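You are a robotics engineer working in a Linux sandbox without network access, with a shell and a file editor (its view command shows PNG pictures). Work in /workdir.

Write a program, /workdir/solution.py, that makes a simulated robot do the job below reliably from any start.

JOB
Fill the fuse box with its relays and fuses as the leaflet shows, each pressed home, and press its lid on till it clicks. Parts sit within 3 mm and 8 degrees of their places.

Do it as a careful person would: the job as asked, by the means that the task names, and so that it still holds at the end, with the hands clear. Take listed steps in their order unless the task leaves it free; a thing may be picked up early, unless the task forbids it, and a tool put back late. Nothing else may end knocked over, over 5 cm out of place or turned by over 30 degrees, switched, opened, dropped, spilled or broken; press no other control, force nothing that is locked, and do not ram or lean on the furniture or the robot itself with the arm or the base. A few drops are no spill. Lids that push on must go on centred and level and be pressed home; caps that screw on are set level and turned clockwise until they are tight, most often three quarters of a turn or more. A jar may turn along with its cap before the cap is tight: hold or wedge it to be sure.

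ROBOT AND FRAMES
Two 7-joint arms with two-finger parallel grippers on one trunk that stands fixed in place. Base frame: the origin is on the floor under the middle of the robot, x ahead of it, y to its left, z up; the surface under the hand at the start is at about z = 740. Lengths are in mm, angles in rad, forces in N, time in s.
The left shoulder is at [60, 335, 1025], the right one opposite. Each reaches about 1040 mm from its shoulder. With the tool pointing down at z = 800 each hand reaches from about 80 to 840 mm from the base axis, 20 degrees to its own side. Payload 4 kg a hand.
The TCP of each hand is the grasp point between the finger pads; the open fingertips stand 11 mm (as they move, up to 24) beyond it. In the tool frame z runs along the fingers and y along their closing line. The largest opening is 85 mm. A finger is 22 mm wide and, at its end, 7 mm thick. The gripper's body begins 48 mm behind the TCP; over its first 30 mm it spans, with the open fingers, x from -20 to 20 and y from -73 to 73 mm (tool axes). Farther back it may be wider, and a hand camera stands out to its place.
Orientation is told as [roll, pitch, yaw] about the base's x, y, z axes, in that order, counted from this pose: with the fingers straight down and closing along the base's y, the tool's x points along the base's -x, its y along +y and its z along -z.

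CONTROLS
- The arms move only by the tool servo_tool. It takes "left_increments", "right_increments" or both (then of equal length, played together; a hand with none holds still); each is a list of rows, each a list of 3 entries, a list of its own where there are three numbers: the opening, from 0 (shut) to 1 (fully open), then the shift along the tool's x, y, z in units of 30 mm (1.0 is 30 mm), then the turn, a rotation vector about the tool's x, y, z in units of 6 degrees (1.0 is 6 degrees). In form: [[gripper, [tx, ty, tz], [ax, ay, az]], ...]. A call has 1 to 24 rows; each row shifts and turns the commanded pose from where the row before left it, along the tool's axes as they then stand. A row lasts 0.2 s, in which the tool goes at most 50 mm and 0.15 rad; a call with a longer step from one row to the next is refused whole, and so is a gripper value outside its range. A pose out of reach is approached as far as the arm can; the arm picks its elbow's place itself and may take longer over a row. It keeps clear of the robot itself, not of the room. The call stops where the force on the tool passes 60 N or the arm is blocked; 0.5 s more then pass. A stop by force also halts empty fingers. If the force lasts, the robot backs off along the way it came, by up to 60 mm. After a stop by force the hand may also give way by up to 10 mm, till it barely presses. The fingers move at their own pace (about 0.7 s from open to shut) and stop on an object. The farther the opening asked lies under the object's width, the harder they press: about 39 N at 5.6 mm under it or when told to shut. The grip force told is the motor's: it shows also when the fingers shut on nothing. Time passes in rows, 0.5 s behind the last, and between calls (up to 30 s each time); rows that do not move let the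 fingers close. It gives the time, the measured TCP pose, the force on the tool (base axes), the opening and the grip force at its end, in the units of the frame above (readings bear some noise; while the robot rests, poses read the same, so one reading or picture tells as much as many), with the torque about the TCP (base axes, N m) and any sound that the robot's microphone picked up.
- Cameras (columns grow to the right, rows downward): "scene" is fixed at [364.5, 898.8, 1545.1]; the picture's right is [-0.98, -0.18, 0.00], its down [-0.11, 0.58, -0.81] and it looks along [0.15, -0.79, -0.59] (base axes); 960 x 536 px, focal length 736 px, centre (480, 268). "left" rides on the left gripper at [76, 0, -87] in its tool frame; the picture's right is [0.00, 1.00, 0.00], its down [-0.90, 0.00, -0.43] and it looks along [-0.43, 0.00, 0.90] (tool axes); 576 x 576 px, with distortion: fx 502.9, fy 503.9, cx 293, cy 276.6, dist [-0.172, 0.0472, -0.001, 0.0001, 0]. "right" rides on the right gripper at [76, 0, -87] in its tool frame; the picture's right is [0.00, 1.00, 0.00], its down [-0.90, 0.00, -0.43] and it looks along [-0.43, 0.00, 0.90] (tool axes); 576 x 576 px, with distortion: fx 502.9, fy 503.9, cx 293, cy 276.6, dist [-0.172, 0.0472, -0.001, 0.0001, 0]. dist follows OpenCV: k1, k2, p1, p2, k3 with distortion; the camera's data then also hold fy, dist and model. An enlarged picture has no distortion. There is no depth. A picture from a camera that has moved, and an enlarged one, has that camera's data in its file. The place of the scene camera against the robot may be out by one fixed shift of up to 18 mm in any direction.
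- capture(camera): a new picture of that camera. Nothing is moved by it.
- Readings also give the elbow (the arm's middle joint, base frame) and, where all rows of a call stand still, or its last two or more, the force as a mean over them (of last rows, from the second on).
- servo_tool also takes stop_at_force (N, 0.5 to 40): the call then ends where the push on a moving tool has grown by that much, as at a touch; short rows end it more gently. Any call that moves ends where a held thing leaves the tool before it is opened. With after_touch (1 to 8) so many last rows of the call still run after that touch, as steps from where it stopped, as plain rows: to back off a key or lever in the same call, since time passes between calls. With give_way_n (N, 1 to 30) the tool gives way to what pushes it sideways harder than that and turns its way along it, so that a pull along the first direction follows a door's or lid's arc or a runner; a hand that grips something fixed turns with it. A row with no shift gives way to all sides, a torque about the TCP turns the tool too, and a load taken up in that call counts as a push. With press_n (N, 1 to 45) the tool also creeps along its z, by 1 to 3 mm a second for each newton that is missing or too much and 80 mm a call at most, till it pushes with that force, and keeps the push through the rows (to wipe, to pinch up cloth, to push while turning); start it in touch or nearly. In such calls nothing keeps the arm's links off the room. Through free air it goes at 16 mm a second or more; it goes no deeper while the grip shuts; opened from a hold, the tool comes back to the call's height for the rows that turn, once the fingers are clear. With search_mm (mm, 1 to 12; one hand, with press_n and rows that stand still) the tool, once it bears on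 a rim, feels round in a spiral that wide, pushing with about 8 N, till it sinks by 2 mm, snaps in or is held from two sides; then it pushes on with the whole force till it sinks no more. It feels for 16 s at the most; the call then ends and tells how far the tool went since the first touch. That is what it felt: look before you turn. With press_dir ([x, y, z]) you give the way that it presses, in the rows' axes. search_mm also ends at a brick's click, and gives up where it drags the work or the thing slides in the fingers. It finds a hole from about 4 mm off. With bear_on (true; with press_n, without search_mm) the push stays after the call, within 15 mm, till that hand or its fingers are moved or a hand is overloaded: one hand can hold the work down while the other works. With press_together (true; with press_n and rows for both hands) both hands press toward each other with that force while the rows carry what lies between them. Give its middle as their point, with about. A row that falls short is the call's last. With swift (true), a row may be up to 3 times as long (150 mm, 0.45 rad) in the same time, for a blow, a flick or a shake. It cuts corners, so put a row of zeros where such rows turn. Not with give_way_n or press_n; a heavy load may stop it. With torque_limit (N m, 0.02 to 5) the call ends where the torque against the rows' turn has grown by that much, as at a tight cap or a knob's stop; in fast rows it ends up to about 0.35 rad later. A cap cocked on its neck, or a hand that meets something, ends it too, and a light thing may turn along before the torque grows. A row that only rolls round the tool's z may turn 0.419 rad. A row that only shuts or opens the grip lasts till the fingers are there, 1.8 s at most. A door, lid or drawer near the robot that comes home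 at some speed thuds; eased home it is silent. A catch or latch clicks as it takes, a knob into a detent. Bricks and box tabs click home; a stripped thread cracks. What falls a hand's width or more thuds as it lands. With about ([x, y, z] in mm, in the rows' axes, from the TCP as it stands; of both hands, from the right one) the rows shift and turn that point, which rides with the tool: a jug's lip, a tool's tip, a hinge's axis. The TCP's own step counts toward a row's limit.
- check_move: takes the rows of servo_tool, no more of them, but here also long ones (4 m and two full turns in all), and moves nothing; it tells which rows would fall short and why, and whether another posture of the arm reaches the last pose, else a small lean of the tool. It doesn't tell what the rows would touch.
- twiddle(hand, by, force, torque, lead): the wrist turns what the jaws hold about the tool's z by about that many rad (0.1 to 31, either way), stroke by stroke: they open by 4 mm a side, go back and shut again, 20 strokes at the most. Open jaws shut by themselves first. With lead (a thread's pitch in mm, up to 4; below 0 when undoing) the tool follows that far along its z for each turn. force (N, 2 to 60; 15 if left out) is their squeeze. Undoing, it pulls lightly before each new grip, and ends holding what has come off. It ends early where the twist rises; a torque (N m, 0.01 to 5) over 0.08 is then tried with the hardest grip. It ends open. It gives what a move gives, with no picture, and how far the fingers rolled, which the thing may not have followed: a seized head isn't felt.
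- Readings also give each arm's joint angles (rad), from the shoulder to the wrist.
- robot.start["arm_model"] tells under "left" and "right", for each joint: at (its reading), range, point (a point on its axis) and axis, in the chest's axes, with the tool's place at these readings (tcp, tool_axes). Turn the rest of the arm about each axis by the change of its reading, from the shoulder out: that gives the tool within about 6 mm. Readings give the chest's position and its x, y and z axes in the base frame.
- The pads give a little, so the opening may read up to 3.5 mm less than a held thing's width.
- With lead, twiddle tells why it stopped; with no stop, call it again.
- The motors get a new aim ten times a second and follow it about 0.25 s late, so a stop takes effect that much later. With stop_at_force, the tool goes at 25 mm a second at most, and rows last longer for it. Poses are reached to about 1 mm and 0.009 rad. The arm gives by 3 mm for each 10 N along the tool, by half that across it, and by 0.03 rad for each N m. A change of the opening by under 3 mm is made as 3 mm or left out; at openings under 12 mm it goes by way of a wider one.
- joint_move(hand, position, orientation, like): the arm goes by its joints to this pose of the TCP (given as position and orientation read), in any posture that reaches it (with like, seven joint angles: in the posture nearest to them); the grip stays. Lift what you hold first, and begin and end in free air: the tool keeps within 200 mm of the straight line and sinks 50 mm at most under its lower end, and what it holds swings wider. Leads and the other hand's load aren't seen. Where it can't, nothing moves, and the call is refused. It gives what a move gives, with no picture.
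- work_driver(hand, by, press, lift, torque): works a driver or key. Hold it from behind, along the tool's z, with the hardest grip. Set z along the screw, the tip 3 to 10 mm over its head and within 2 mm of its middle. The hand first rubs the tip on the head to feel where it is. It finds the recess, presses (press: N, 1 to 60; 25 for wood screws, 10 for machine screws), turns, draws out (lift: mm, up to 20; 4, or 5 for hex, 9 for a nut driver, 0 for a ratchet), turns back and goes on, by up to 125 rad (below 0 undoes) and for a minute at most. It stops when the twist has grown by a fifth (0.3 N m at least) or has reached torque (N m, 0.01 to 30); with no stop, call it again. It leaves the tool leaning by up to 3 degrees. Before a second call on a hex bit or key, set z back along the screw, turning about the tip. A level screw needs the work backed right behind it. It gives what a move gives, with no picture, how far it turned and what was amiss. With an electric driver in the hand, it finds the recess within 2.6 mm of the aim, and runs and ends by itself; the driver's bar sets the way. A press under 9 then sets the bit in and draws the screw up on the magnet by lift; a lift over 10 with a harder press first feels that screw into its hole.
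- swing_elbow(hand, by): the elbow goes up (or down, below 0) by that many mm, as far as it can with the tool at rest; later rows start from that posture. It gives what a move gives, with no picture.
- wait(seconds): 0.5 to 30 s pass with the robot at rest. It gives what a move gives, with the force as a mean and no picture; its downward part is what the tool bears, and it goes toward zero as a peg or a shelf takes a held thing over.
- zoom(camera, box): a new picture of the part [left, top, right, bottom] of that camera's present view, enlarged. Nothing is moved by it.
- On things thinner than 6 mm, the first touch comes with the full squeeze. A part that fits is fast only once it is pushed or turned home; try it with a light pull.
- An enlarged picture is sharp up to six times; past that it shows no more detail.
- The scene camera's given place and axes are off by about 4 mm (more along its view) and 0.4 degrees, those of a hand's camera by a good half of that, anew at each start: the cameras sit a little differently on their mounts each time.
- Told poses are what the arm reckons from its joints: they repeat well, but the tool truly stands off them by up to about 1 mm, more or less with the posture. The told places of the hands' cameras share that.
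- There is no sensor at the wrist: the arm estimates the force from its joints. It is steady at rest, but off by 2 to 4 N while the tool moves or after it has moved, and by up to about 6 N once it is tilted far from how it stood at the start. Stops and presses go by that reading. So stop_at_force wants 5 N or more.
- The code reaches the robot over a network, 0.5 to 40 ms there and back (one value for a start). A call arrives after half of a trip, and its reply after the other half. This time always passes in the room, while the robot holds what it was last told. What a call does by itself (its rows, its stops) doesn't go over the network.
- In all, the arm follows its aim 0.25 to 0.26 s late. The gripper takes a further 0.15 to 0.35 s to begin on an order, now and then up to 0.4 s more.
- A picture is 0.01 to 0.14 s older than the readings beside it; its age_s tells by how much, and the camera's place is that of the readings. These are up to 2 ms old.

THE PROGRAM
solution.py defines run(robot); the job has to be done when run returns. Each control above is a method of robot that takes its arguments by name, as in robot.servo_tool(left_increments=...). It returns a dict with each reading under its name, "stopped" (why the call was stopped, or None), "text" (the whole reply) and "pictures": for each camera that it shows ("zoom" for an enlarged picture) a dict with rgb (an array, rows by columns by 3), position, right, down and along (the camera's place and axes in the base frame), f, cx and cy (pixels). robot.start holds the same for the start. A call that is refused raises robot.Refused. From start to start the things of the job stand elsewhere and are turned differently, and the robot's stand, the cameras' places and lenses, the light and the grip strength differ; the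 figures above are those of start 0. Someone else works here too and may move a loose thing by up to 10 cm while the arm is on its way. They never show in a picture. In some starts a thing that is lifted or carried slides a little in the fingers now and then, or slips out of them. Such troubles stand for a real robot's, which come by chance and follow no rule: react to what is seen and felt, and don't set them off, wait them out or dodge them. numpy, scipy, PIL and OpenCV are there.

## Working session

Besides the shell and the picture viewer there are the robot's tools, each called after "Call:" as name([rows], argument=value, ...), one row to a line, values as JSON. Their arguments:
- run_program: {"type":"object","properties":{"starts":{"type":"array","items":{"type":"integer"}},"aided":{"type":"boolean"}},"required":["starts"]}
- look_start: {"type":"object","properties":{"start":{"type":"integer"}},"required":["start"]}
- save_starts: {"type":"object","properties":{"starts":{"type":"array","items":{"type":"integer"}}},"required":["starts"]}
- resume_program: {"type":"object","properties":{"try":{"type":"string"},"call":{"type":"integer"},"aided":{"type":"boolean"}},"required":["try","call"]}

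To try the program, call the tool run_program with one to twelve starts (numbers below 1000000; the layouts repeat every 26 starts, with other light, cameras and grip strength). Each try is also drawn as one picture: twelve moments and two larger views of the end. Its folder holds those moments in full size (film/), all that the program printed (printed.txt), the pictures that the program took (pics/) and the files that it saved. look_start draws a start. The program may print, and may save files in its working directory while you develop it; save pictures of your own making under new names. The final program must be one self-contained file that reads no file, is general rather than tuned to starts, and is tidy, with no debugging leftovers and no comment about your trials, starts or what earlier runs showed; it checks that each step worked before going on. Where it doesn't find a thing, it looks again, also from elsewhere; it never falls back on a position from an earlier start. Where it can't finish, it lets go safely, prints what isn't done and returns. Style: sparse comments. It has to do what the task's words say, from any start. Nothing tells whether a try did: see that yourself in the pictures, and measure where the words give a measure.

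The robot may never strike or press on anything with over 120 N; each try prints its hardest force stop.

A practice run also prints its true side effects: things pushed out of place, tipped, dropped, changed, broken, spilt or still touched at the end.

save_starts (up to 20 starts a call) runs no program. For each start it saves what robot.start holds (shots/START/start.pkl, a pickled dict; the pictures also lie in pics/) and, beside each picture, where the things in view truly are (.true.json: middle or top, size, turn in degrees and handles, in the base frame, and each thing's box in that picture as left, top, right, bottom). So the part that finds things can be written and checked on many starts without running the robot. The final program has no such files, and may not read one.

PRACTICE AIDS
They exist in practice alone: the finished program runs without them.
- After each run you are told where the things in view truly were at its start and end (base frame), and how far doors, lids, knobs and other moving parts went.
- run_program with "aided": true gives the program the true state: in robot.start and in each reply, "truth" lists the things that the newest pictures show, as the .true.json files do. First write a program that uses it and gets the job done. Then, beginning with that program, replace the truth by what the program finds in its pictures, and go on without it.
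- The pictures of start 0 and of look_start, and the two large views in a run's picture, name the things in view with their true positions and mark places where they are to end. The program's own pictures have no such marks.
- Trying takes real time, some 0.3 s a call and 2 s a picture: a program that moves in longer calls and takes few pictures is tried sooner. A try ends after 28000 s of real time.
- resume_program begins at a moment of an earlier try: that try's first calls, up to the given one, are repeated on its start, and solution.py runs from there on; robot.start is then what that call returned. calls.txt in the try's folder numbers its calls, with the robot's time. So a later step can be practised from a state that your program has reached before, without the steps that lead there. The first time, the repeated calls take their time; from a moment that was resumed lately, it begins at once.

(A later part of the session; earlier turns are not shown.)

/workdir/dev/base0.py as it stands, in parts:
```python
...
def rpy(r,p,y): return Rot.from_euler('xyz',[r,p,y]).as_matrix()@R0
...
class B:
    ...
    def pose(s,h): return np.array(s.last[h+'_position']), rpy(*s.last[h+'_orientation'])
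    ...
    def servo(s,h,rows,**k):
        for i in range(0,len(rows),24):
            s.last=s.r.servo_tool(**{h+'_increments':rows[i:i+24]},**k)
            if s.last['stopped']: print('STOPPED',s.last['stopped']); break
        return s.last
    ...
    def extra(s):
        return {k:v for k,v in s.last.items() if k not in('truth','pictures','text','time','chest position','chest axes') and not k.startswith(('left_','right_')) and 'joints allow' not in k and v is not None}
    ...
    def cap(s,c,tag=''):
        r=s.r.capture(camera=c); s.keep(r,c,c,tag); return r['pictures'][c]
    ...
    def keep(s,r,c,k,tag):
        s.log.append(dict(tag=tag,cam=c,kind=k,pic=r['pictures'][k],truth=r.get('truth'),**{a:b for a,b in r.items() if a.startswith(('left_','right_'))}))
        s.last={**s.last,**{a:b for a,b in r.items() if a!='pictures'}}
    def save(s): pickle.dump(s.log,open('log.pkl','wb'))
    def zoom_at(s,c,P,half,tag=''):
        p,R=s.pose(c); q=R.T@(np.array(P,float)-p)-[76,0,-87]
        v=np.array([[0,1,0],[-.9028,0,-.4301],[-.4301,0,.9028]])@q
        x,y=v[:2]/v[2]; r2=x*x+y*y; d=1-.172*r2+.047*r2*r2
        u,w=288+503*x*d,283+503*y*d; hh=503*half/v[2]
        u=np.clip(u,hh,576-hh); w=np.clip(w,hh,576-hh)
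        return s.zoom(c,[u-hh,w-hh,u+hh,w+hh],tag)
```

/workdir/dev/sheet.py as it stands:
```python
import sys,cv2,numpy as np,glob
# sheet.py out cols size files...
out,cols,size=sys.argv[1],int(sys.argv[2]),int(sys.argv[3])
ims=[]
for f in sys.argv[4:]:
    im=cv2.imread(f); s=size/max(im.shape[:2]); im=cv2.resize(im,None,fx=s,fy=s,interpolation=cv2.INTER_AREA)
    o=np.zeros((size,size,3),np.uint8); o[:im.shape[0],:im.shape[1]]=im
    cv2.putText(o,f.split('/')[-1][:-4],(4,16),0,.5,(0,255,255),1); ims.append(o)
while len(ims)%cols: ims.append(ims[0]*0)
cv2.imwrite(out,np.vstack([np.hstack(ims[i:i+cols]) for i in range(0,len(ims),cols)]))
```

View /workdir/view/hands0.png

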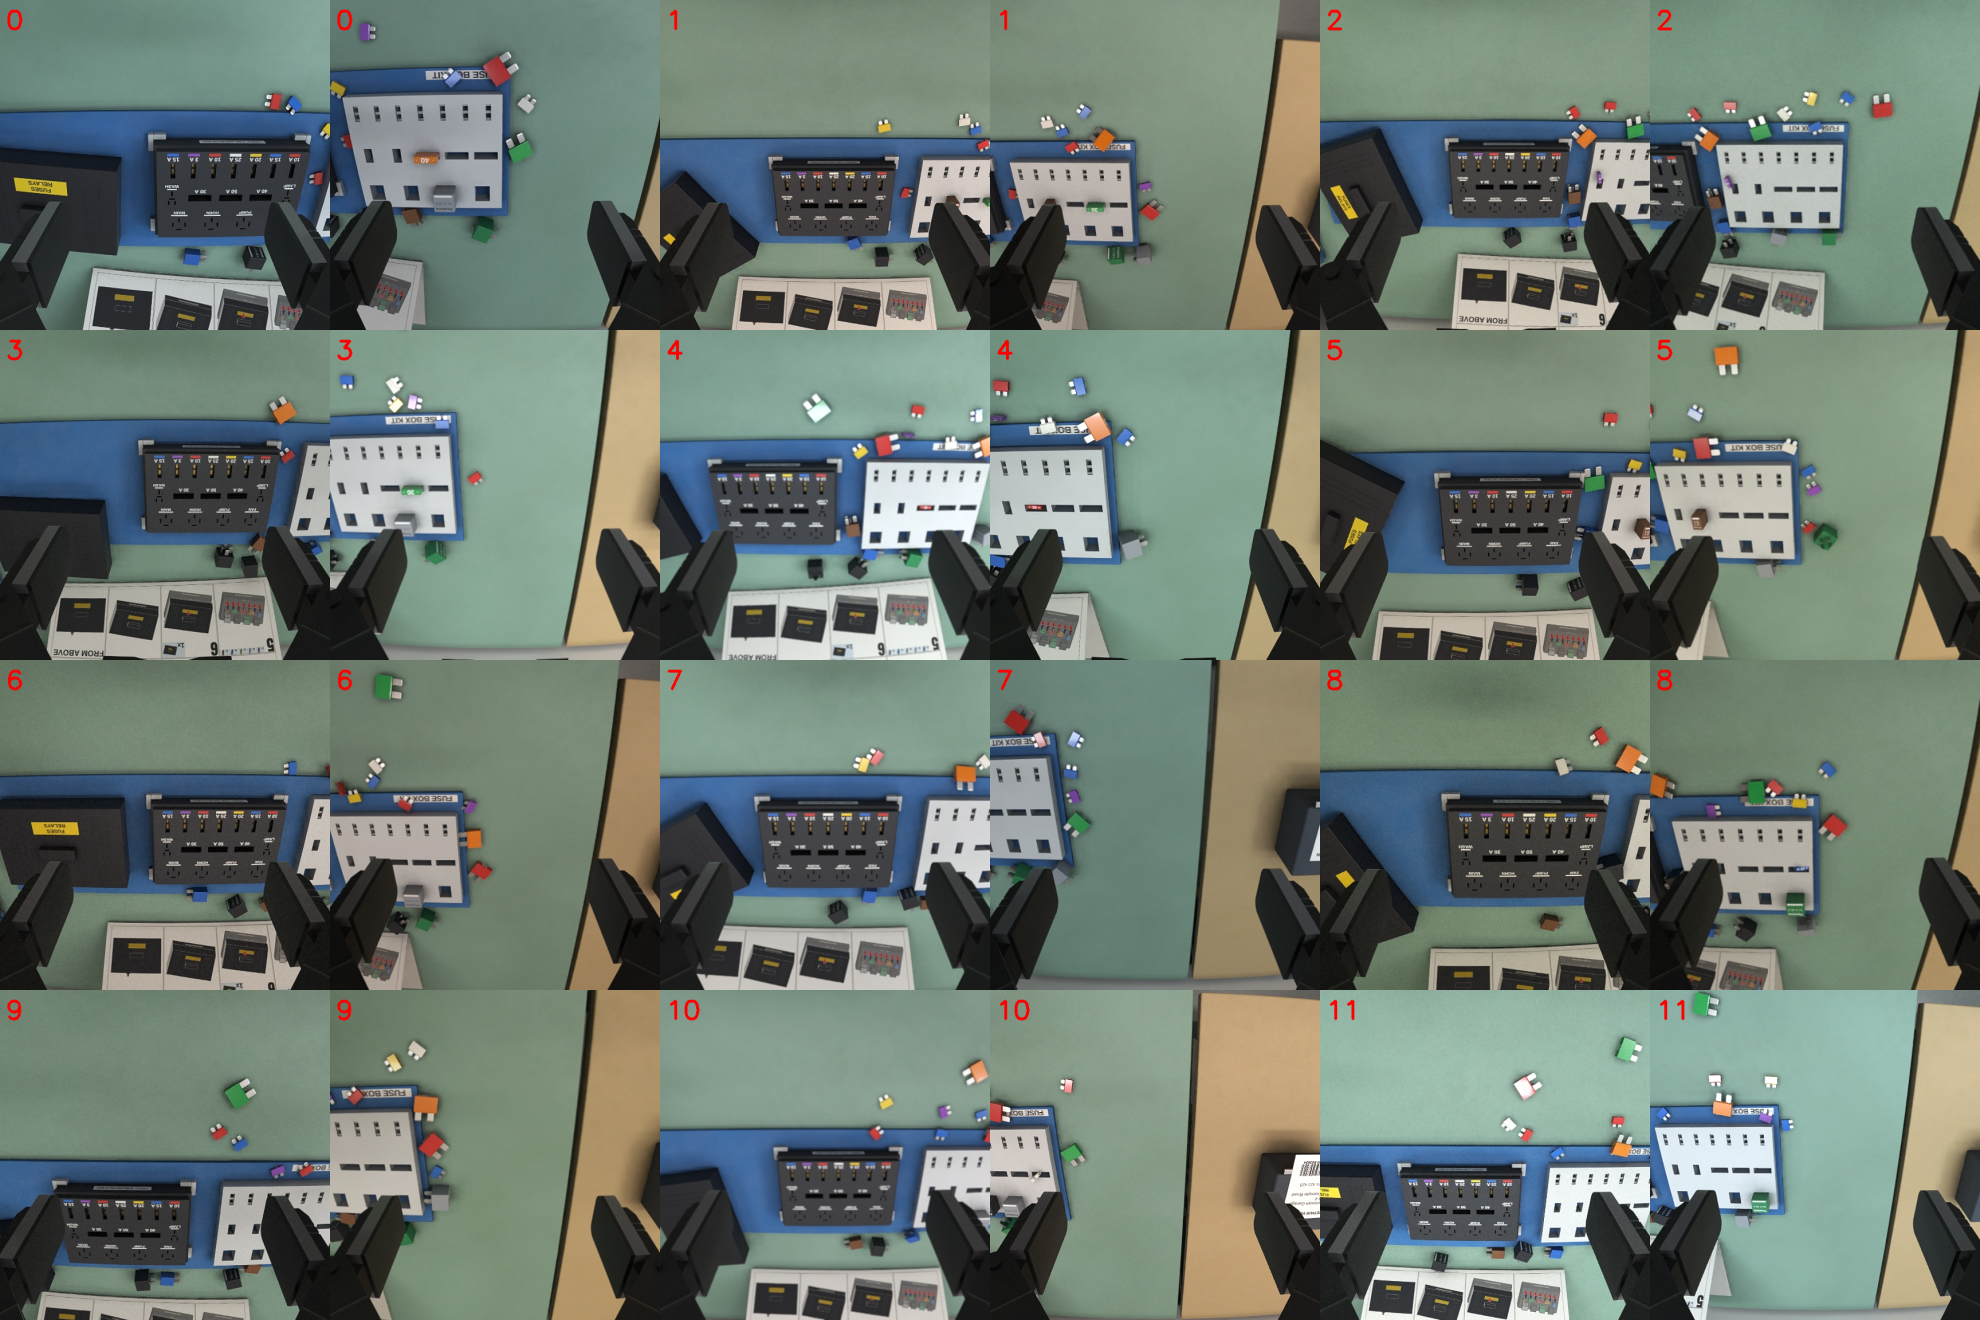

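```bash
cd /workdir && python3 - <<'E'
import pickle,numpy as np,sys,json
sys.path.insert(0,'dev')
from base0 import *
np.set_printoptions(precision=4,suppress=True,linewidth=200)
L=pickle.load(open('runs/006_start0/log.pkl','rb'))
st=pickle.load(open('shots/0/start.pkl','rb'))
def fk(m,q):
    R=np.eye(3); t=np.zeros(3)
    for a,p,d in zip(m['axis'],m['point'],np.array(q)-m['at']):
        Q=Rot.from_rotvec(np.array(a)/np.linalg.norm(a)*d).as_matrix()
        t=t+R@(p-Q@p); R=R@Q
    return R@m['tcp']+t+[0,0,1024.8], R@np.array(m['tool_axes']).T
for l in L:
    h=l['cam']; p=l['pic']; R=rpy(*l[h+'_orientation'])
    f,F=fk(st['arm_model'][h],l[h+'_joint angles'])
    print(h,l['kind'],R.T@(p['position']-l[h+'_position']),R.T@p['along'],R.T@p['right'],p['f'],p['cx'],p['cy'],'fk',f-l[h+'_position'],Rot.from_matrix(F@R.T).as_rotvec())
for h in('left','right'):
    m=st['arm_model'][h]
    R=np.eye(3); t=np.zeros(3)
    for a,p,d in zip(m['axis'],m['point'],-np.array(m['at'])):
        print(h,R@a,R@p+t)
        Q=Rot.from_rotvec(np.array(a)/np.linalg.norm(a)*d).as_matrix()
        t=t+R@(p-Q@p); R=R@Q
    print(R@m['tcp']+t,R@np.array(m['tool_axes']).T)
E
```

```text
Traceback (most recent call last):
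  File "<stdin>", line 14, in <module>
KeyError: 'right_orientation'
```

```bash
cd /workdir && python3 - <<'E'
import re
s=open('dev/base0.py').read()
s=s.replace("**{a:b for a,b in r.items() if a.startswith(('left_','right_'))}))","**{a:b for a,b in {**s.last,**r}.items() if a.startswith(('left_','right_'))}))")
open('dev/base0.py','w').write(s)
E
python3 - <<'E'
import pickle,numpy as np,sys,json
sys.path.insert(0,'dev')
from base0 import *
np.set_printoptions(precision=4,suppress=True,linewidth=200)
L=pickle.load(open('runs/006_start0/log.pkl','rb'))
for l in L: print(l.keys(), {k:v for k,v in l['pic'].items() if k!='rgb'})
for sn in (0,1):
 st=pickle.load(open(f'shots/{sn}/start.pkl','rb'))
 for h in('left','right'):
    m=st['arm_model'][h]
    R=np.eye(3); t=np.zeros(3)
    for a,p,d in zip(m['axis'],m['point'],-np.array(m['at'])):
        print(h,R@a,R@p+t)
        Q=Rot.from_rotvec(np.array(a)/np.linalg.norm(a)*d).as_matrix()
        t=t+R@(p-Q@p); R=R@Q
    print(R@m['tcp']+t,R@np.array(m['tool_axes']).T)
E
```

```text
dict_keys(['tag', 'cam', 'kind', 'pic', 'truth']) {'position': array([ 543.2, -160.2,  981. ]), 'right': array([0.0017, 1.    , 0.0035]), 'down': array([ 0.9695, -0.0025,  0.2451]), 'along': array([ 0.2451,  0.0029, -0.9695]), 'f': 502.9, 'cx': 293.0, 'cy': 276.6, 'fy': 503.9, 'dist': array([-0.172 ,  0.0472, -0.001 ,  0.0001,  0.    ]), 'model': 'radial', 'age_s': 0.04}
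dict_keys(['tag', 'cam', 'kind', 'pic', 'truth']) {'position': array([ 543.2, -160.2,  981. ]), 'right': array([0.0017, 1.    , 0.0035]), 'down': array([ 0.9695, -0.0025,  0.2451]), 'along': array([ 0.2451,  0.0029, -0.9695]), 'f': 1580.1, 'cx': 706.2, 'cy': 536.4, 'age_s': 0.027}
dict_keys(['tag', 'cam', 'kind', 'pic', 'truth']) {'position': array([ 543.2, -160.2,  980.9]), 'right': array([0.0016, 1.    , 0.0035]), 'down': array([ 0.9695, -0.0024,  0.2451]), 'along': array([ 0.2451,  0.0029, -0.9695]), 'f': 1629.8, 'cx': 63.3, 'cy': 544.4, 'age_s': 0.014}
dict_keys(['tag', 'cam', 'kind', 'pic', 'truth']) {'position': array([ 543.2, -160.3,  980.9]), 'right': array([0.0015, 1.    , 0.0035]), 'down': array([ 0.9695, -0.0023,  0.2451]), 'along': array([ 0.2451,  0.003 , -0.9695]), 'f': 1742.4, 'cx': -17.2, 'cy': 68.3, 'age_s': 0.034}
dict_keys(['tag', 'cam', 'kind', 'pic', 'truth']) {'position': array([ 543.2, -160.3,  981. ]), 'right': array([0.0014, 1.    , 0.0035]), 'down': array([ 0.9695, -0.0022,  0.2451]), 'along': array([ 0.2451,  0.003 , -0.9695]), 'f': 1745.4, 'cx': 623.8, 'cy': -229.3, 'age_s': 0.02}
dict_keys(['tag', 'cam', 'kind', 'pic', 'truth']) {'position': array([ 543.2, -160.3,  981. ]), 'right': array([0.0013, 1.    , 0.0034]), 'down': array([ 0.9695, -0.0022,  0.245 ]), 'along': array([ 0.245 ,  0.0029, -0.9695]), 'f': 1631.6, 'cx': 887.2, 'cy': 148.6, 'age_s': 0.04}
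dict_keys(['tag', 'cam', 'kind', 'pic', 'truth']) {'position': array([ 563.8, -388.6, 1030.6]), 'right': array([-0.0016,  1.    , -0.0062]), 'down': array([0.9706, 0.0031, 0.2406]), 'along': array([ 0.2406, -0.0057, -0.9706]), 'f': 502.9, 'cx': 293.0, 'cy': 276.6, 'fy': 503.9, 'dist': array([-0.172 ,  0.0472, -0.001 ,  0.0001,  0.    ]), 'model': 'radial', 'age_s': 0.014}
dict_keys(['tag', 'cam', 'kind', 'pic', 'truth']) {'position': array([563.1,  80. , 980.3]), 'right': array([-0.0016,  1.    , -0.0028]), 'down': array([0.9704, 0.0022, 0.2412]), 'along': array([ 0.2412, -0.0023, -0.9704]), 'f': 502.9, 'cx': 293.0, 'cy': 276.6, 'fy': 503.9, 'dist': array([-0.172 ,  0.0472, -0.001 ,  0.0001,  0.    ]), 'model': 'radial', 'age_s': 0.043}
dict_keys(['tag', 'cam', 'kind', 'pic', 'truth']) {'position': array([563. ,  79.9, 980.1]), 'right': array([-0.0012,  1.    , -0.0021]), 'down': array([0.9704, 0.0017, 0.2414]), 'along': array([ 0.2414, -0.0017, -0.9704]), 'f': 1973.3, 'cx': 511.8, 'cy': 360.3, 'age_s': 0.029}
dict_keys(['tag', 'cam', 'kind', 'pic', 'truth']) {'position': array([562.9,  79.9, 979.9]), 'right': array([-0.0008,  1.    , -0.0012]), 'down': array([0.9704, 0.0011, 0.2414]), 'along': array([ 0.2414, -0.0009, -0.9704]), 'f': 2019.0, 'cx': 322.2, 'cy': -191.3, 'age_s': 0.016}
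dict_keys(['tag', 'cam', 'kind', 'pic', 'truth']) {'position': array([562.6,  80.1, 979.7]), 'right': array([-0.0002,  1.    , -0.0005]), 'down': array([0.9705, 0.0003, 0.2414]), 'along': array([ 0.2414, -0.0003, -0.9705]), 'f': 1688.4, 'cx': -311.5, 'cy': 1016.2, 'age_s': 0.036}
dict_keys(['tag', 'cam', 'kind', 'pic', 'truth']) {'position': array([562.5,  80. , 979.5]), 'right': array([ 0.0002,  1.    , -0.0003]), 'down': array([ 0.9705, -0.0001,  0.2413]), 'along': array([ 0.2413, -0.0002, -0.9705]), 'f': 1813.8, 'cx': 183.0, 'cy': 1055.7, 'age_s': 0.023}
dict_keys(['tag', 'cam', 'kind', 'pic', 'truth']) {'position': array([562.3,  79.9, 979.3]), 'right': array([ 0.0004,  1.    , -0.0002]), 'down': array([ 0.9705, -0.0003,  0.2413]), 'along': array([ 0.2413, -0.0002, -0.9705]), 'f': 1871.7, 'cx': 299.0, 'cy': 861.6, 'age_s': 0.043}
dict_keys(['tag', 'cam', 'kind', 'pic', 'truth']) {'position': array([607.4,  60. , 920.7]), 'right': array([-0.0011,  1.    ,  0.0002]), 'down': array([0.8012, 0.0008, 0.5984]), 'along': array([ 0.5984,  0.0008, -0.8012]), 'f': 502.9, 'cx': 293.0, 'cy': 276.6, 'fy': 503.9, 'dist': array([-0.172 ,  0.0472, -0.001 ,  0.0001,  0.    ]), 'model': 'radial', 'age_s': 0.02}
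dict_keys(['tag', 'cam', 'kind', 'pic', 'truth']) {'position': array([607.4,  60.1, 920.7]), 'right': array([-0.0011,  1.    ,  0.0002]), 'down': array([0.8011, 0.0008, 0.5985]), 'along': array([ 0.5985,  0.0007, -0.8011]), 'f': 1890.2, 'cx': -338.9, 'cy': 227.8, 'age_s': 0.03}
dict_keys(['tag', 'cam', 'kind', 'pic', 'truth']) {'position': array([607.3,  60.1, 920.7]), 'right': array([-0.0011,  1.    ,  0.0001]), 'down': array([0.801 , 0.0008, 0.5986]), 'along': array([ 0.5986,  0.0007, -0.8011]), 'f': 1786.2, 'cx': 674.3, 'cy': 416.6, 'age_s': 0.017}
dict_keys(['tag', 'cam', 'kind', 'pic', 'truth']) {'position': array([607.3,  60.1, 920.7]), 'right': array([-0.001 ,  1.    ,  0.0001]), 'down': array([0.801 , 0.0008, 0.5987]), 'along': array([ 0.5987,  0.0006, -0.801 ]), 'f': 1648.3, 'cx': 1026.5, 'cy': 333.0, 'age_s': 0.037}
left [ 0.  0. -1.] [  60.   330.  -128.4]
left [0. 1. 0.] [ 59.9584 335.4008   0.    ]
left [-0.  0.  1.] [ 59.958  341.7874 210.4202]
left [-0.  1. -0.] [ 59.9286 335.3999 420.7881]
left [-0.     -0.0001  1.    ] [ 59.9324 329.0016 629.3324]
left [0.0001 1.     0.0001] [ 59.9562 328.8321 735.2615]
left [0.0001 0.     1.    ] [ 60.0685 328.656  902.6615]
[  60.0972  328.7428 1044.7615] [[-1.     -0.0001  0.0001]
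 [ 0.0001 -1.      0.    ]
 [ 0.0001  0.      1.    ]]
right [0. 0. 1.] [  60.  -330.  -128.4]
right [0. 1. 0.] [  60.0133 -335.3413    0.    ]
right [-0.     -0.0001 -1.    ] [  59.9968 -341.7663  210.3806]
right [ 0.  1. -0.] [  60.0065 -335.4532  420.7593]
right [-0.     -0.0001 -1.    ] [  59.9697 -328.9851  629.21  ]
right [-0.      1.     -0.0001] [  60.0462 -328.798   735.1488]
right [-0.0001 -0.     -1.    ] [  60.0668 -328.6138  902.5488]
[  60.0655 -328.6369 1044.6489] [[-1.      0.0002  0.0001]
 [-0.0002 -1.      0.    ]
 [ 0.0001  0.      1.    ]]
left [ 0.  0. -1.] [  60.   330.  -128.4]
left [0.0001 1.     0.    ] [ 60.0132 335.4083   0.    ]
left [ 0. -0.  1.] [ 60.029  341.7318 210.4211]
left [0.0001 1.     0.    ] [ 60.0042 335.3669 420.7108]
left [-0.  0.  1.] [ 59.9665 328.9806 629.1675]
left [ 0.0002  1.     -0.    ] [ 60.0107 328.8652 735.139 ]
left [-0.  0.  1.] [ 60.0775 328.6897 902.539 ]
[  60.0764  328.6669 1044.639 ] [[-1.     -0.0002 -0.    ]
 [ 0.0002 -1.      0.    ]
 [-0.      0.      1.    ]]
right [0. 0. 1.] [  60.  -330.  -128.4]
right [-0.0001  1.      0.    ] [  60.0384 -335.385     0.    ]
right [-0.0001 -0.     -1.    ] [  60.0239 -341.7574  210.3925]
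right [-0.0001  1.     -0.    ] [  59.985  -335.3961  420.7104]
right [-0.  0. -1.] [  59.9764 -328.9619  629.181 ]
right [-0.0001  1.     -0.    ] [  59.9948 -328.824   735.123 ]
right [-0.     -0.0001 -1.    ] [  59.9963 -328.6219  902.523 ]
[  60.0132 -328.5694 1044.6231] [[-1.      0.0002  0.    ]
 [-0.0002 -1.      0.0001]
 [ 0.      0.0001  1.    ]]
```

```bash
cd /workdir && cat >> dev/base0.py <<'E'
CAM=np.array([76,0,-87.]); CAX=np.array([[0,1,0],[-.9028,0,-.4301],[-.4301,0,.9028]])
def lookpose(P,R,d,v=200):
    ray=CAX.T@np.array([0,(v-277)/503,1]); ray/=np.linalg.norm(ray)
    return np.array(P,float)-R@(CAM+d*ray)
def via(b,h,p,R,turn=None,g=None,still=2):
    # straight line; tilt by the shortest arc, then the roll the given way round
    p0,Ra=b.pose(h); p=np.array(p,float); g=b.g[h] if g is None else g; b.g[h]=g
    ax=np.cross(Ra[:,2],R[:,2]); s=np.linalg.norm(ax); tv=ax/s*np.arctan2(s,Ra[:,2]@R[:,2]) if s>1e-6 else np.zeros(3)
    M=(Rot.from_rotvec(tv).as_matrix()@Ra).T@R; roll=np.arctan2(M[1,0],M[0,0])
    q7=b.last[h+'_joint angles'][6]; sg=1 if h=='left' else -1
    if turn is None:
        turn=0
        if abs(q7+sg*roll)>3.1: turn=-np.sign(roll)
    roll+=2*np.pi*turn
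    n=int(max(1,np.ceil(np.linalg.norm(p-p0)/40),np.ceil(np.hypot(np.linalg.norm(tv),roll)/0.14)))
    Rs=[Rot.from_rotvec(tv*i/n).as_matrix()@Ra@Rot.from_rotvec([0,0,roll*i/n]).as_matrix() for i in range(n+1)]
    rows=[[float(g),(Rs[i].T@(p-p0)/n/30).tolist(),(Rot.from_matrix(Rs[i].T@Rs[i+1]).as_rotvec()/np.radians(6)).tolist()] for i in range(n)]
    b.servo(h,rows+[[float(g),[0,0,0],[0,0,0]]]*still)
    q,Q=b.pose(h)
    print(h,'t',b.last['time'],'at',q,'err',np.round(q-p,1),np.round(Rot.from_matrix(Q@R.T).as_rotvec(),3),'q',b.last[h+'_joint angles'],'w',b.last[h+'_width'],'F',b.last[h+'_ft_force'],b.extra())
E
cat > dev/e2.py <<'E'
def run(robot):
    b=B(robot)
    t=time.time()
    P=[605,-150,775]
    print(robot.check_move(right_increments=[[1,[0,0,0],[0,0,10]],[1,[0,0,0],[0,0,-30]]])['text'])
    print(robot.check_move(right_increments=[[1,[-5,0,0],[0,0,0]],[1,[-5,0,0],[0,0,0]],[1,[-5,0,0],[0,0,0]]]))
    for h,P,views in (('right',[605,-170,775],[(0,.2,0,260),(0,-.25,0,240),(.3,0,0,240),(-.3,0,0,240),(0,.2,1.57,260),(0,.2,3.0,260),(0,-.1,1.57,240),(0,0,0,330)]),
                      ('left',[605,-170,775],[(-.3,0,0,240),(-.3,-.25,0,240),(0,-.1,-1.57,240),(0,-.3,-1.0,260),(-.3,0,-.6,300)])):
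        for r,p,y,d in views:
            R=rpy(r,p,y)
            if h=='right' and y>2: R=rpy(0,0.5,y)
            via(b,h,lookpose(P,R,d),R)
            b.cap(h,'box'); b.zoom_at(h,P,95,'box')
        if h=='right': via(b,h,[450,-400,1000],rpy(0,0,0))
    print(time.time()-t)
    b.save()
E
cat dev/base0.py dev/e2.py > solution.py
```

```text
(no output)
```

Call:
run_program(starts=[0])

```text
start 0: the program ran to its end; ended at 50 s after 45 calls; force stops 0; side effects: none; picture: runs/007_start0/film.png
truly, at the start (base frame, mm): black cube relay middle [742.0, -131.0, 754.0], turned 63.0 degrees; green cube relay middle [737.0, 131.0, 754.0], turned -18.0 degrees; black cube relay middle [717.0, -45.0, 762.0], turned 9.0 degrees; grey cube relay middle [663.0, 78.0, 772.0], turned -90.0 degrees; blue slim relay middle [738.0, -226.0, 748.0], turned 87.0 degrees; brown slim relay middle [711.0, 21.0, 756.0], turned 9.0 degrees; large orange fuse middle [604.0, 58.0, 765.0], turned -90.0 degrees; large red fuse middle [496.0, 154.0, 752.0], turned 34.0 degrees; large green fuse middle [600.0, 177.0, 749.0], turned 114.0 degrees; small red fuse middle [590.0, -59.0, 751.0], turned -79.0 degrees; small blue fuse middle [506.0, 93.0, 751.0], turned -137.0 degrees; small yellow fuse middle [519.0, -58.0, 751.0], turned -31.0 degrees; small white fuse middle [541.0, 187.0, 743.0], turned 141.0 degrees; small red fuse middle [482.0, -138.0, 743.0], turned -96.0 degrees; small purple fuse middle [450.0, -9.0, 743.0], turned 81.0 degrees; small blue fuse middle [486.0, -112.0, 746.0], turned 140.0 degrees
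truly, at the end (base frame, mm): black cube relay middle [742.0, -131.0, 754.0], turned 63.0 degrees; green cube relay middle [737.0, 131.0, 754.0], turned -18.0 degrees; black cube relay middle [717.0, -45.0, 762.0], turned 9.0 degrees; grey cube relay middle [663.0, 78.0, 772.0], turned -90.0 degrees; blue slim relay middle [738.0, -226.0, 748.0], turned 87.0 degrees; brown slim relay middle [711.0, 21.0, 756.0], turned 9.0 degrees; large orange fuse middle [604.0, 58.0, 765.0], turned -90.0 degrees; large red fuse middle [496.0, 154.0, 752.0], turned 34.0 degrees; large green fuse middle [600.0, 177.0, 749.0], turned 114.0 degrees; small red fuse middle [590.0, -59.0, 751.0], turned -79.0 degrees; small blue fuse middle [506.0, 93.0, 751.0], turned -137.0 degrees; small yellow fuse middle [519.0, -58.0, 751.0], turned -31.0 degrees; small white fuse middle [541.0, 187.0, 743.0], turned 141.0 degrees; small red fuse middle [482.0, -138.0, 743.0], turned -96.0 degrees; small purple fuse middle [450.0, -9.0, 743.0], turned 81.0 degrees; small blue fuse middle [486.0, -112.0, 746.0], turned 140.0 degrees
96, 0.675, 0.826, 1.806, 2.548] w 85.2 F [0.0, 0.2, 0.2] {}
right t 4.1 at [ 576.5 -170.3  915.5] err [ 0.3 -0.3  0.5] [-0.007  0.002  0.   ] q [-0.29, 0.826, -1.155, 1.618, 1.031, 1.122, 2.025] w 85.2 F [1.3, -0.7, 1.7] {}
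right t 5.7 at [ 611.2 -212.2  911.1] err [-0.6 -0.  -0.3] [ 0.009 -0.002  0.003] q [-0.499, 1.075, -1.311, 1.311, 0.782, 1.276, 2.477] w 85.2 F [0.2, -0.3, 0.4] {}
right t 7.6 at [ 612.4 -127.8  910.5] err [ 0.6  0.  -0.9] [-0.003  0.002 -0.005] q [0.155, 1.056, -0.965, 0.942, 0.993, 1.698, 2.248] w 85.2 F [1.1, -1.1, 0.5] {}
right t 15.9 at [ 604.6 -136.6  934.8] err [-0.4  0.3  1.3] [-0.006 -0.002 -0.005] q [0.37, 0.798, -0.152, 1.044, 0.293, 1.41, -2.119] w 85.2 F [2.1, -1.1, 0.2] {}
right t 19.1 at [ 527.5 -159.   916. ] err [ 0.2 -0.1 -0.6] [-0.002  0.003  0.003] q [0.314, 0.403, -0.291, 1.988, 0.908, 0.553, -1.44] w 85.2 F [1.7, 0.0, 3.0] {}
right t 22.4 at [ 605.1 -178.1  918.2] err [ 0.1 -0.6  0.4] [ 0.008 -0.002  0.002] q [0.066, 0.712, -0.276, 1.276, 0.084, 1.143, -1.878] w 85.2 F [-0.6, -0.6, 2.1] {}
right t 30.7 at [ 585.7 -169.4 1003.5] err [-0.1  0.6 -0.5] [-0.002 -0.004 -0.   ] q [-0.209, 0.93, -1.33, 1.122, 0.902, 1.656, 2.279] w 85.2 F [0.9, -0.5, 0.2] {}
right t 33.1 at [ 449.9 -399.5 1001.4] err [-0.1  0.5  1.4] [-0.004  0.003  0.   ] q [-1.028, 0.824, -1.635, 1.682, 0.822, 1.546, 2.473] w 85.2 F [2.9, 0.5, 1.1] {}
left t 35.6 at [ 612.3 -127.6  911.4] err [ 0.5  0.2 -0. ] [0. 0. 0.] q [0.396, 1.066, -0.66, 0.716, 0.354, 1.269, 2.372] w 85.2 F [-0.3, 1.3, 1.6] {}
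left t 37.1 at [ 577.1 -127.8  909.2] err [-0.7  0.   0.4] [0.001 0.004 0.   ] q [0.386, 0.855, -0.628, 1.223, 0.553, 0.831, 2.131] w 85.2 F [-0.5, 0.5, 2.7] {}
left t 45.7 at [ 603.3 -161.3  917. ] err [-1.7  1.2 -0.8] [-0.009 -0.021 -0.063] q [0.709, 1.272, 0.267, 0.047, -0.339, 1.744, -2.218] w 85.2 F [-0.3, 1.4, 1.4] {'left hand out of reach, approached as far as the arm can': 'row 11 (row 11: joint 4 at its end (1 is at the shoulder); short by 3.0 mm and 0.07 rad)'}
left t 48.0 at [ 579.7 -130.   930.2] err [0.1 0.5 0.2] [ 0.004  0.003 -0.004] q [0.833, 0.824, 0.339, 1.049, -0.41, 1.049, -2.608] w 85.2 F [-0.6, 1.8, 0.7] {}
left t 49.7 at [ 619.7 -118.   959.1] err [-10.   -2.8  -7.2] [-0.016 -0.093 -0.065] q [0.581, 1.182, 0.309, 0.15, -0.567, 1.761, -3.058] w 85.2 F [-1.0, 3.2, 2.5] {'left hand out of reach, approached as far as the arm can': 'row 4 (row 4: joint 7 at its end (1 is at the shoulder); short by 13.0 mm and 0.105 rad)'}
77.16189169883728
```

```bash
cd /workdir; d=$(ls -d runs/* | tail -1); cut -c1-420 $d/printed.txt | head -40; python3 dev/sheet.py view/a.png 5 380 $d/pics/*zoom.png
```

```text
right hand would fall short: row 2 (row 2: joint 6, 7 at its end (1 is at the shoulder); short by 1.0 mm and 0.873 rad; another posture of the arm reaches the last pose)
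{'stopped': None, 'text': 'right hand would fall short: row 2, 3 (row 2: joint 4, 7 at its end (1 is at the shoulder); short by 39.0 mm and 0.0 rad; no clear posture reaches the last pose from here)', 'right hand would fall short': 'row 2, 3 (row 2: joint 4, 7 at its end (1 is at the shoulder); short by 39.0 mm and 0.0 rad; no clear posture reaches the last pose from here)', 'pictures': {}}
right t 2.2 at [ 637.9 -169.9  933.6] err [-0.2  0.1  0.1] [ 0.005 -0.003 -0.001] q [-0.016, 1.133, -1.096, 0.675, 0.826, 1.806, 2.548] w 85.2 F [0.0, 0.2, 0.2] {}
right t 4.1 at [ 576.5 -170.3  915.5] err [ 0.3 -0.3  0.5] [-0.007  0.002  0.   ] q [-0.29, 0.826, -1.155, 1.618, 1.031, 1.122, 2.025] w 85.2 F [1.3, -0.7, 1.7] {}
right t 5.7 at [ 611.2 -212.2  911.1] err [-0.6 -0.  -0.3] [ 0.009 -0.002  0.003] q [-0.499, 1.075, -1.311, 1.311, 0.782, 1.276, 2.477] w 85.2 F [0.2, -0.3, 0.4] {}
right t 7.6 at [ 612.4 -127.8  910.5] err [ 0.6  0.  -0.9] [-0.003  0.002 -0.005] q [0.155, 1.056, -0.965, 0.942, 0.993, 1.698, 2.248] w 85.2 F [1.1, -1.1, 0.5] {}
right t 15.9 at [ 604.6 -136.6  934.8] err [-0.4  0.3  1.3] [-0.006 -0.002 -0.005] q [0.37, 0.798, -0.152, 1.044, 0.293, 1.41, -2.119] w 85.2 F [2.1, -1.1, 0.2] {}
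right t 19.1 at [ 527.5 -159.   916. ] err [ 0.2 -0.1 -0.6] [-0.002  0.003  0.003] q [0.314, 0.403, -0.291, 1.988, 0.908, 0.553, -1.44] w 85.2 F [1.7, 0.0, 3.0] {}
right t 22.4 at [ 605.1 -178.1  918.2] err [ 0.1 -0.6  0.4] [ 0.008 -0.002  0.002] q [0.066, 0.712, -0.276, 1.276, 0.084, 1.143, -1.878] w 85.2 F [-0.6, -0.6, 2.1] {}
right t 30.7 at [ 585.7 -169.4 1003.5] err [-0.1  0.6 -0.5] [-0.002 -0.004 -0.   ] q [-0.209, 0.93, -1.33, 1.122, 0.902, 1.656, 2.279] w 85.2 F [0.9, -0.5, 0.2] {}
right t 33.1 at [ 449.9 -399.5 1001.4] err [-0.1  0.5  1.4] [-0.004  0.003  0.   ] q [-1.028, 0.824, -1.635, 1.682, 0.822, 1.546, 2.473] w 85.2 F [2.9, 0.5, 1.1] {}
left t 35.6 at [ 612.3 -127.6  911.4] err [ 0.5  0.2 -0. ] [0. 0. 0.] q [0.396, 1.066, -0.66, 0.716, 0.354, 1.269, 2.372] w 85.2 F [-0.3, 1.3, 1.6] {}
left t 37.1 at [ 577.1 -127.8  909.2] err [-0.7  0.   0.4] [0.001 0.004 0.   ] q [0.386, 0.855, -0.628, 1.223, 0.553, 0.831, 2.131] w 85.2 F [-0.5, 0.5, 2.7] {}
left t 45.7 at [ 603.3 -161.3  917. ] err [-1.7  1.2 -0.8] [-0.009 -0.021 -0.063] q [0.709, 1.272, 0.267, 0.047, -0.339, 1.744, -2.218] w 85.2 F [-0.3, 1.4, 1.4] {'left hand out of reach, approached as far as the arm can': 'row 11 (row 11: joint 4 at its end (1 is at the shoulder); short by 3.0 mm and 0.07 rad)'}
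left t 48.0 at [ 579.7 -130.   930.2] err [0.1 0.5 0.2] [ 0.004  0.003 -0.004] q [0.833, 0.824, 0.339, 1.049, -0.41, 1.049, -2.608] w 85.2 F [-0.6, 1.8, 0.7] {}
left t 49.7 at [ 619.7 -118.   959.1] err [-10.   -2.8  -7.2] [-0.016 -0.093 -0.065] q [0.581, 1.182, 0.309, 0.15, -0.567, 1.761, -3.058] w 85.2 F [-1.0, 3.2, 2.5] {'left hand out of reach, approached as far as the arm can': 'row 4 (row 4: joint 7 at its end (1 is at the shoulder); short by 13.0 mm and 0.105 rad)'}
77.16189169883728
```

View /workdir/view/a.png

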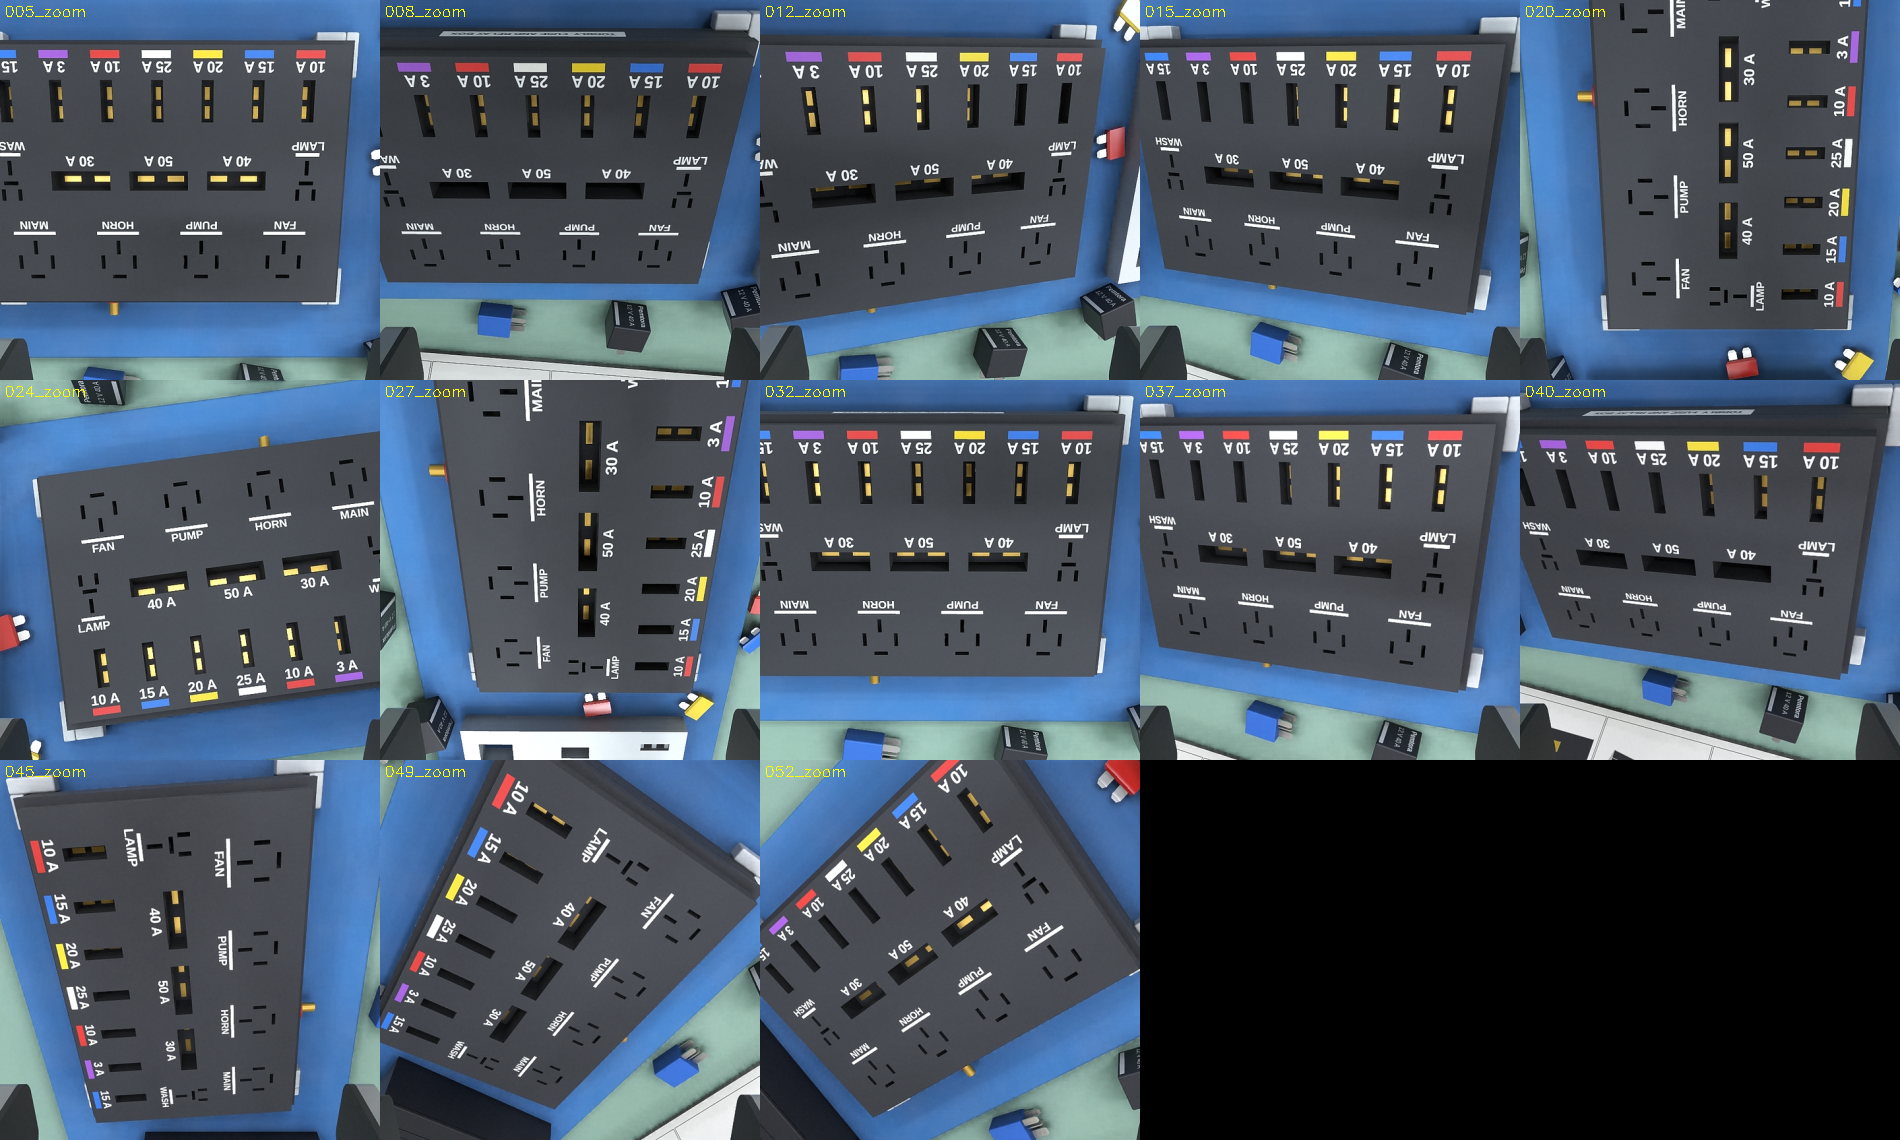

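```bash
cd /workdir && cat > dev/ba0.py <<'E'
import pickle,numpy as np,sys,cv2
sys.path.insert(0,'dev')
from base0 import *
from scipy.optimize import least_squares
np.set_printoptions(precision=4,suppress=True,linewidth=200)
L=pickle.load(open('runs/007_start0/log.pkl','rb'))
def proj(p,P,d=np.zeros(6)):
    A=np.array([p['right'],p['down'],p['along']])
    v=((P-p['position'])@A.T-d[:3])@Rot.from_rotvec(d[3:]).as_matrix()
    x,y=v[...,0]/v[...,2],v[...,1]/v[...,2]
    if 'dist' in p:
        k1,k2,p1,p2,k3=p['dist']; r=x*x+y*y; s=1+k1*r+k2*r*r
        x,y=x*s+2*p1*x*y+p2*(r+2*x*x),y*s+p1*(r+2*y*y)+2*p2*x*y
    return np.stack([p['cx']+p['f']*x-.5,p['cy']+p.get('fy',p['f'])*y-.5],-1)
S=5
xs=np.arange(530,680,1/S); ys=np.arange(-295,-85,1/S)
def ortho(p,z,d=np.zeros(6)):
    X,Y=np.meshgrid(xs,ys,indexing='ij'); uv=proj(p,np.stack([X,Y,X*0+z],-1),d).astype(np.float32)
    return cv2.remap(p['rgb'],uv[...,0],uv[...,1],cv2.INTER_CUBIC)
if __name__=='__main__':
  for l in L[::2]:
    h=l['cam']; p=l['pic']; R=rpy(*l[h+'_orientation'])
    print(h,R.T@(p['position']-l[h+'_position']),R.T@p['along'],R.T@p['right'])
  z=772
  ims=[ortho(l['pic'],z) for l in L]
  g=[cv2.GaussianBlur(np.clip(i.max(2).astype(np.float32)-90,0,90),(0,0),2) for i in ims]
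  ref=14
  obs=[]
  pts=[(x,y) for x in (549,557,583,590,620,626) for y in np.arange(-270,-105,12)]
  pts=[q for q in pts if min(cv2.cornerMinEigenVal(g[ref],31)[int((q[0]-530)*S),int((q[1]+295)*S)],9)>2]
  print(len(pts))
  for k,l in enumerate(L):
    for j,(x,y) in enumerate(pts):
        i0,j0=int(round((x-530)*S)),int(round((y+295)*S))
        uv=proj(l['pic'],np.array([x,y,z]))
        if uv.min()<40 or uv.max()>536: continue
        T=g[ref][i0-25:i0+26,j0-30:j0+31]; W=g[k][i0-50:i0+51,j0-55:j0+56]
        c=cv2.matchTemplate(W,T,cv2.TM_CCOEFF_NORMED); a,b=np.unravel_index(c.argmax(),c.shape)
        if c.max()<.85 or min(a,b)==0 or max(a,b)==50: continue
        da=.5*(c[a-1,b]-c[a+1,b])/(c[a-1,b]-2*c[a,b]+c[a+1,b]); db=.5*(c[a,b-1]-c[a,b+1])/(c[a,b-1]-2*c[a,b]+c[a,b+1])
        obs.append((k,j,*proj(l['pic'],np.array([x+(a+da-25)/S,y+(b+db-25)/S,z]))))
  obs=np.array(obs); print(len(obs))
  pickle.dump((obs,pts),open('dev/obs0.pkl','wb'))
  pts=np.array(pts,float)
  for mode in('zoom','all'):
   use=[k for k in range(len(L)) if mode=='all' or k%2]
   def res(v,pr=False):
    P=np.c_[pts+v[15:15+2*len(pts)].reshape(-1,2),np.full(len(pts),z+v[12])]; out=[]
    for k in use:
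        o=obs[obs[:,0]==k]; p=L[k]['pic']; d=v[:6] if L[k]['cam']=='right' else v[6:12]
        e=(proj(p,P[o[:,1].astype(int)],d*[1,1,1,.001,.001,.001])-o[:,2:]+(v[13:15] if k%2==0 else 0))/p['f']*240
        out.append(e.ravel())
        if pr: print(k,L[k]['cam'],len(o),e.mean(0),e.std(0))
    return np.concatenate(out+[v[:12]*.01,v[13:]*.001])
   r=least_squares(res,np.zeros(15+2*len(pts)),loss='soft_l1',f_scale=.3)
   print(mode,r.x[:15]); res(r.x,True)
  pickle.dump(r.x,open('dev/sol0.pkl','wb'))
E
python3 dev/ba0.py
```

```text
right [ 75.3527   0.4342 -86.8297] [-0.4293 -0.001   0.9033] [0.     1.     0.0012]
right [ 75.6258   0.4822 -86.7221] [-0.4299 -0.0002  0.9029] [-0.0003  1.      0.0001]
right [ 75.6141   0.1408 -86.5056] [-0.4293 -0.0008  0.9033] [0.0008 1.     0.0013]
right [ 75.1994   0.5957 -86.9903] [-0.4294 -0.0014  0.9031] [-0.0005  1.      0.0013]
right [ 75.0777  -0.5968 -86.9812] [-0.4301  0.0019  0.9028] [ 0.0014  1.     -0.0015]
right [ 75.3724  -0.1415 -86.9879] [-0.4299  0.0004  0.9029] [ 0.0001  1.0001 -0.0004]
right [ 75.2802  -0.0723 -86.8203] [-0.4292  0.0002  0.9032] [ 0.0001  1.     -0.0002]
right [ 75.4534   0.4264 -86.8035] [-0.4297 -0.0008  0.9029] [-0.0002  1.      0.0008]
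left [ 76.4      0.1924 -87.3586] [-0.4299 -0.0004  0.9028] [-0.0001  1.      0.0003]
left [ 76.4594   0.3615 -87.093 ] [-0.4302 -0.0007  0.9027] [0.0002 1.     0.0009]
left [ 75.8836  -0.6198 -87.0185] [-0.4304 -0.0009  0.9026] [-0.0006  1.      0.0007]
left [ 76.6944  -0.6223 -86.9543] [-0.4313  0.      0.9023] [0.0014 1.     0.0006]
left [ 76.2878  -0.2168 -86.7111] [-0.431  -0.0012  0.9023] [0.0005 0.9999 0.0016]
32
338
zoom [  -0.4001   -0.0314   -0.2609    2.9258   -2.9451   13.2286   19.3514   44.9145   -9.6797  143.8165  -57.4616 -124.9449   11.6589    0.        0.    ]
1 right 28 [-0.0244 -0.1123] [0.0782 0.4262]
3 right 26 [-0.0214  0.1801] [0.0914 0.7384]
5 right 22 [0.119  0.1346] [0.662  0.0653]
7 right 22 [-0.088  -0.1498] [0.5882 0.0735]
9 right 1 [2.2402 0.3578] [0. 0.]
11 right 26 [-0.0016  0.0022] [0.1066 0.1289]
13 right 0 [nan nan] [nan nan]
15 right 26 [0.0298 0.0548] [0.037  0.1584]
17 left 1 [1.4966 0.2774] [0. 0.]
19 left 1 [-0.3073 -0.3198] [0. 0.]
21 left 1 [0.0567 0.1957] [0. 0.]
23 left 0 [nan nan] [nan nan]
25 left 1 [-0.1847 -0.1902] [0. 0.]
all [  -0.4723   -0.0439   -0.1391    2.9156   -2.0924    9.3646   23.087    46.4228  -10.989   147.4077  -69.7909 -129.1019   11.6469   -0.0079   -0.0044]
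0 right 32 [ 0.0262 -0.0792] [0.072 0.376]
1 right 28 [-0.0162 -0.1042] [0.0802 0.411 ]
2 right 31 [-0.0296  0.0789] [0.1006 0.4517]
3 right 26 [-0.0206  0.1911] [0.0825 0.756 ]
4 right 29 [0.0798 0.0554] [0.5617 0.0597]
5 right 22 [0.1132 0.1643] [0.6675 0.0774]
6 right 22 [-0.106  -0.1231] [0.5594 0.0609]
7 right 22 [-0.0721 -0.1538] [0.5798 0.0695]
8 right 1 [2.1542 0.2334] [0. 0.]
9 right 1 [2.164  0.3798] [0. 0.]
10 right 32 [-0.0066  0.0177] [0.0908 0.1076]
11 right 26 [ 0.0054 -0.0255] [0.0983 0.1189]
12 right 0 [nan nan] [nan nan]
13 right 0 [nan nan] [nan nan]
14 right 32 [0.0045 0.0261] [0.0387 0.1575]
15 right 26 [0.0192 0.0653] [0.037  0.1704]
16 left 1 [0.292  0.1421] [0. 0.]
17 left 1 [0.3937 0.0089] [0. 0.]
18 left 0 [nan nan] [nan nan]
19 left 1 [-1.601  -0.6896] [0. 0.]
20 left 1 [-0.2267 -0.0349] [0. 0.]
21 left 1 [-0.105   0.2167] [0. 0.]
22 left 1 [12.8597  1.0576] [0. 0.]
23 left 0 [nan nan] [nan nan]
24 left 1 [-0.1022 -0.1686] [0. 0.]
25 left 1 [-0.1101 -0.1687] [0. 0.]/workdir/dev/ba0.py:53: RuntimeWarning: Mean of empty slice.
  if pr: print(k,L[k]['cam'],len(o),e.mean(0),e.std(0))
numpy/_core/_methods.py:136: RuntimeWarning: invalid value encountered in divide
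  ret = um.true_divide(
numpy/_core/_methods.py:222: RuntimeWarning: Degrees of freedom <= 0 for slice
  ret = _var(a, axis=axis, dtype=dtype, out=out, ddof=ddof,
numpy/_core/_methods.py:180: RuntimeWarning: invalid value encountered in divide
  arrmean = um.true_divide(arrmean, div, out=arrmean,
numpy/_core/_methods.py:211: RuntimeWarning: invalid value encountered in divide
  ret = um.true_divide(
```

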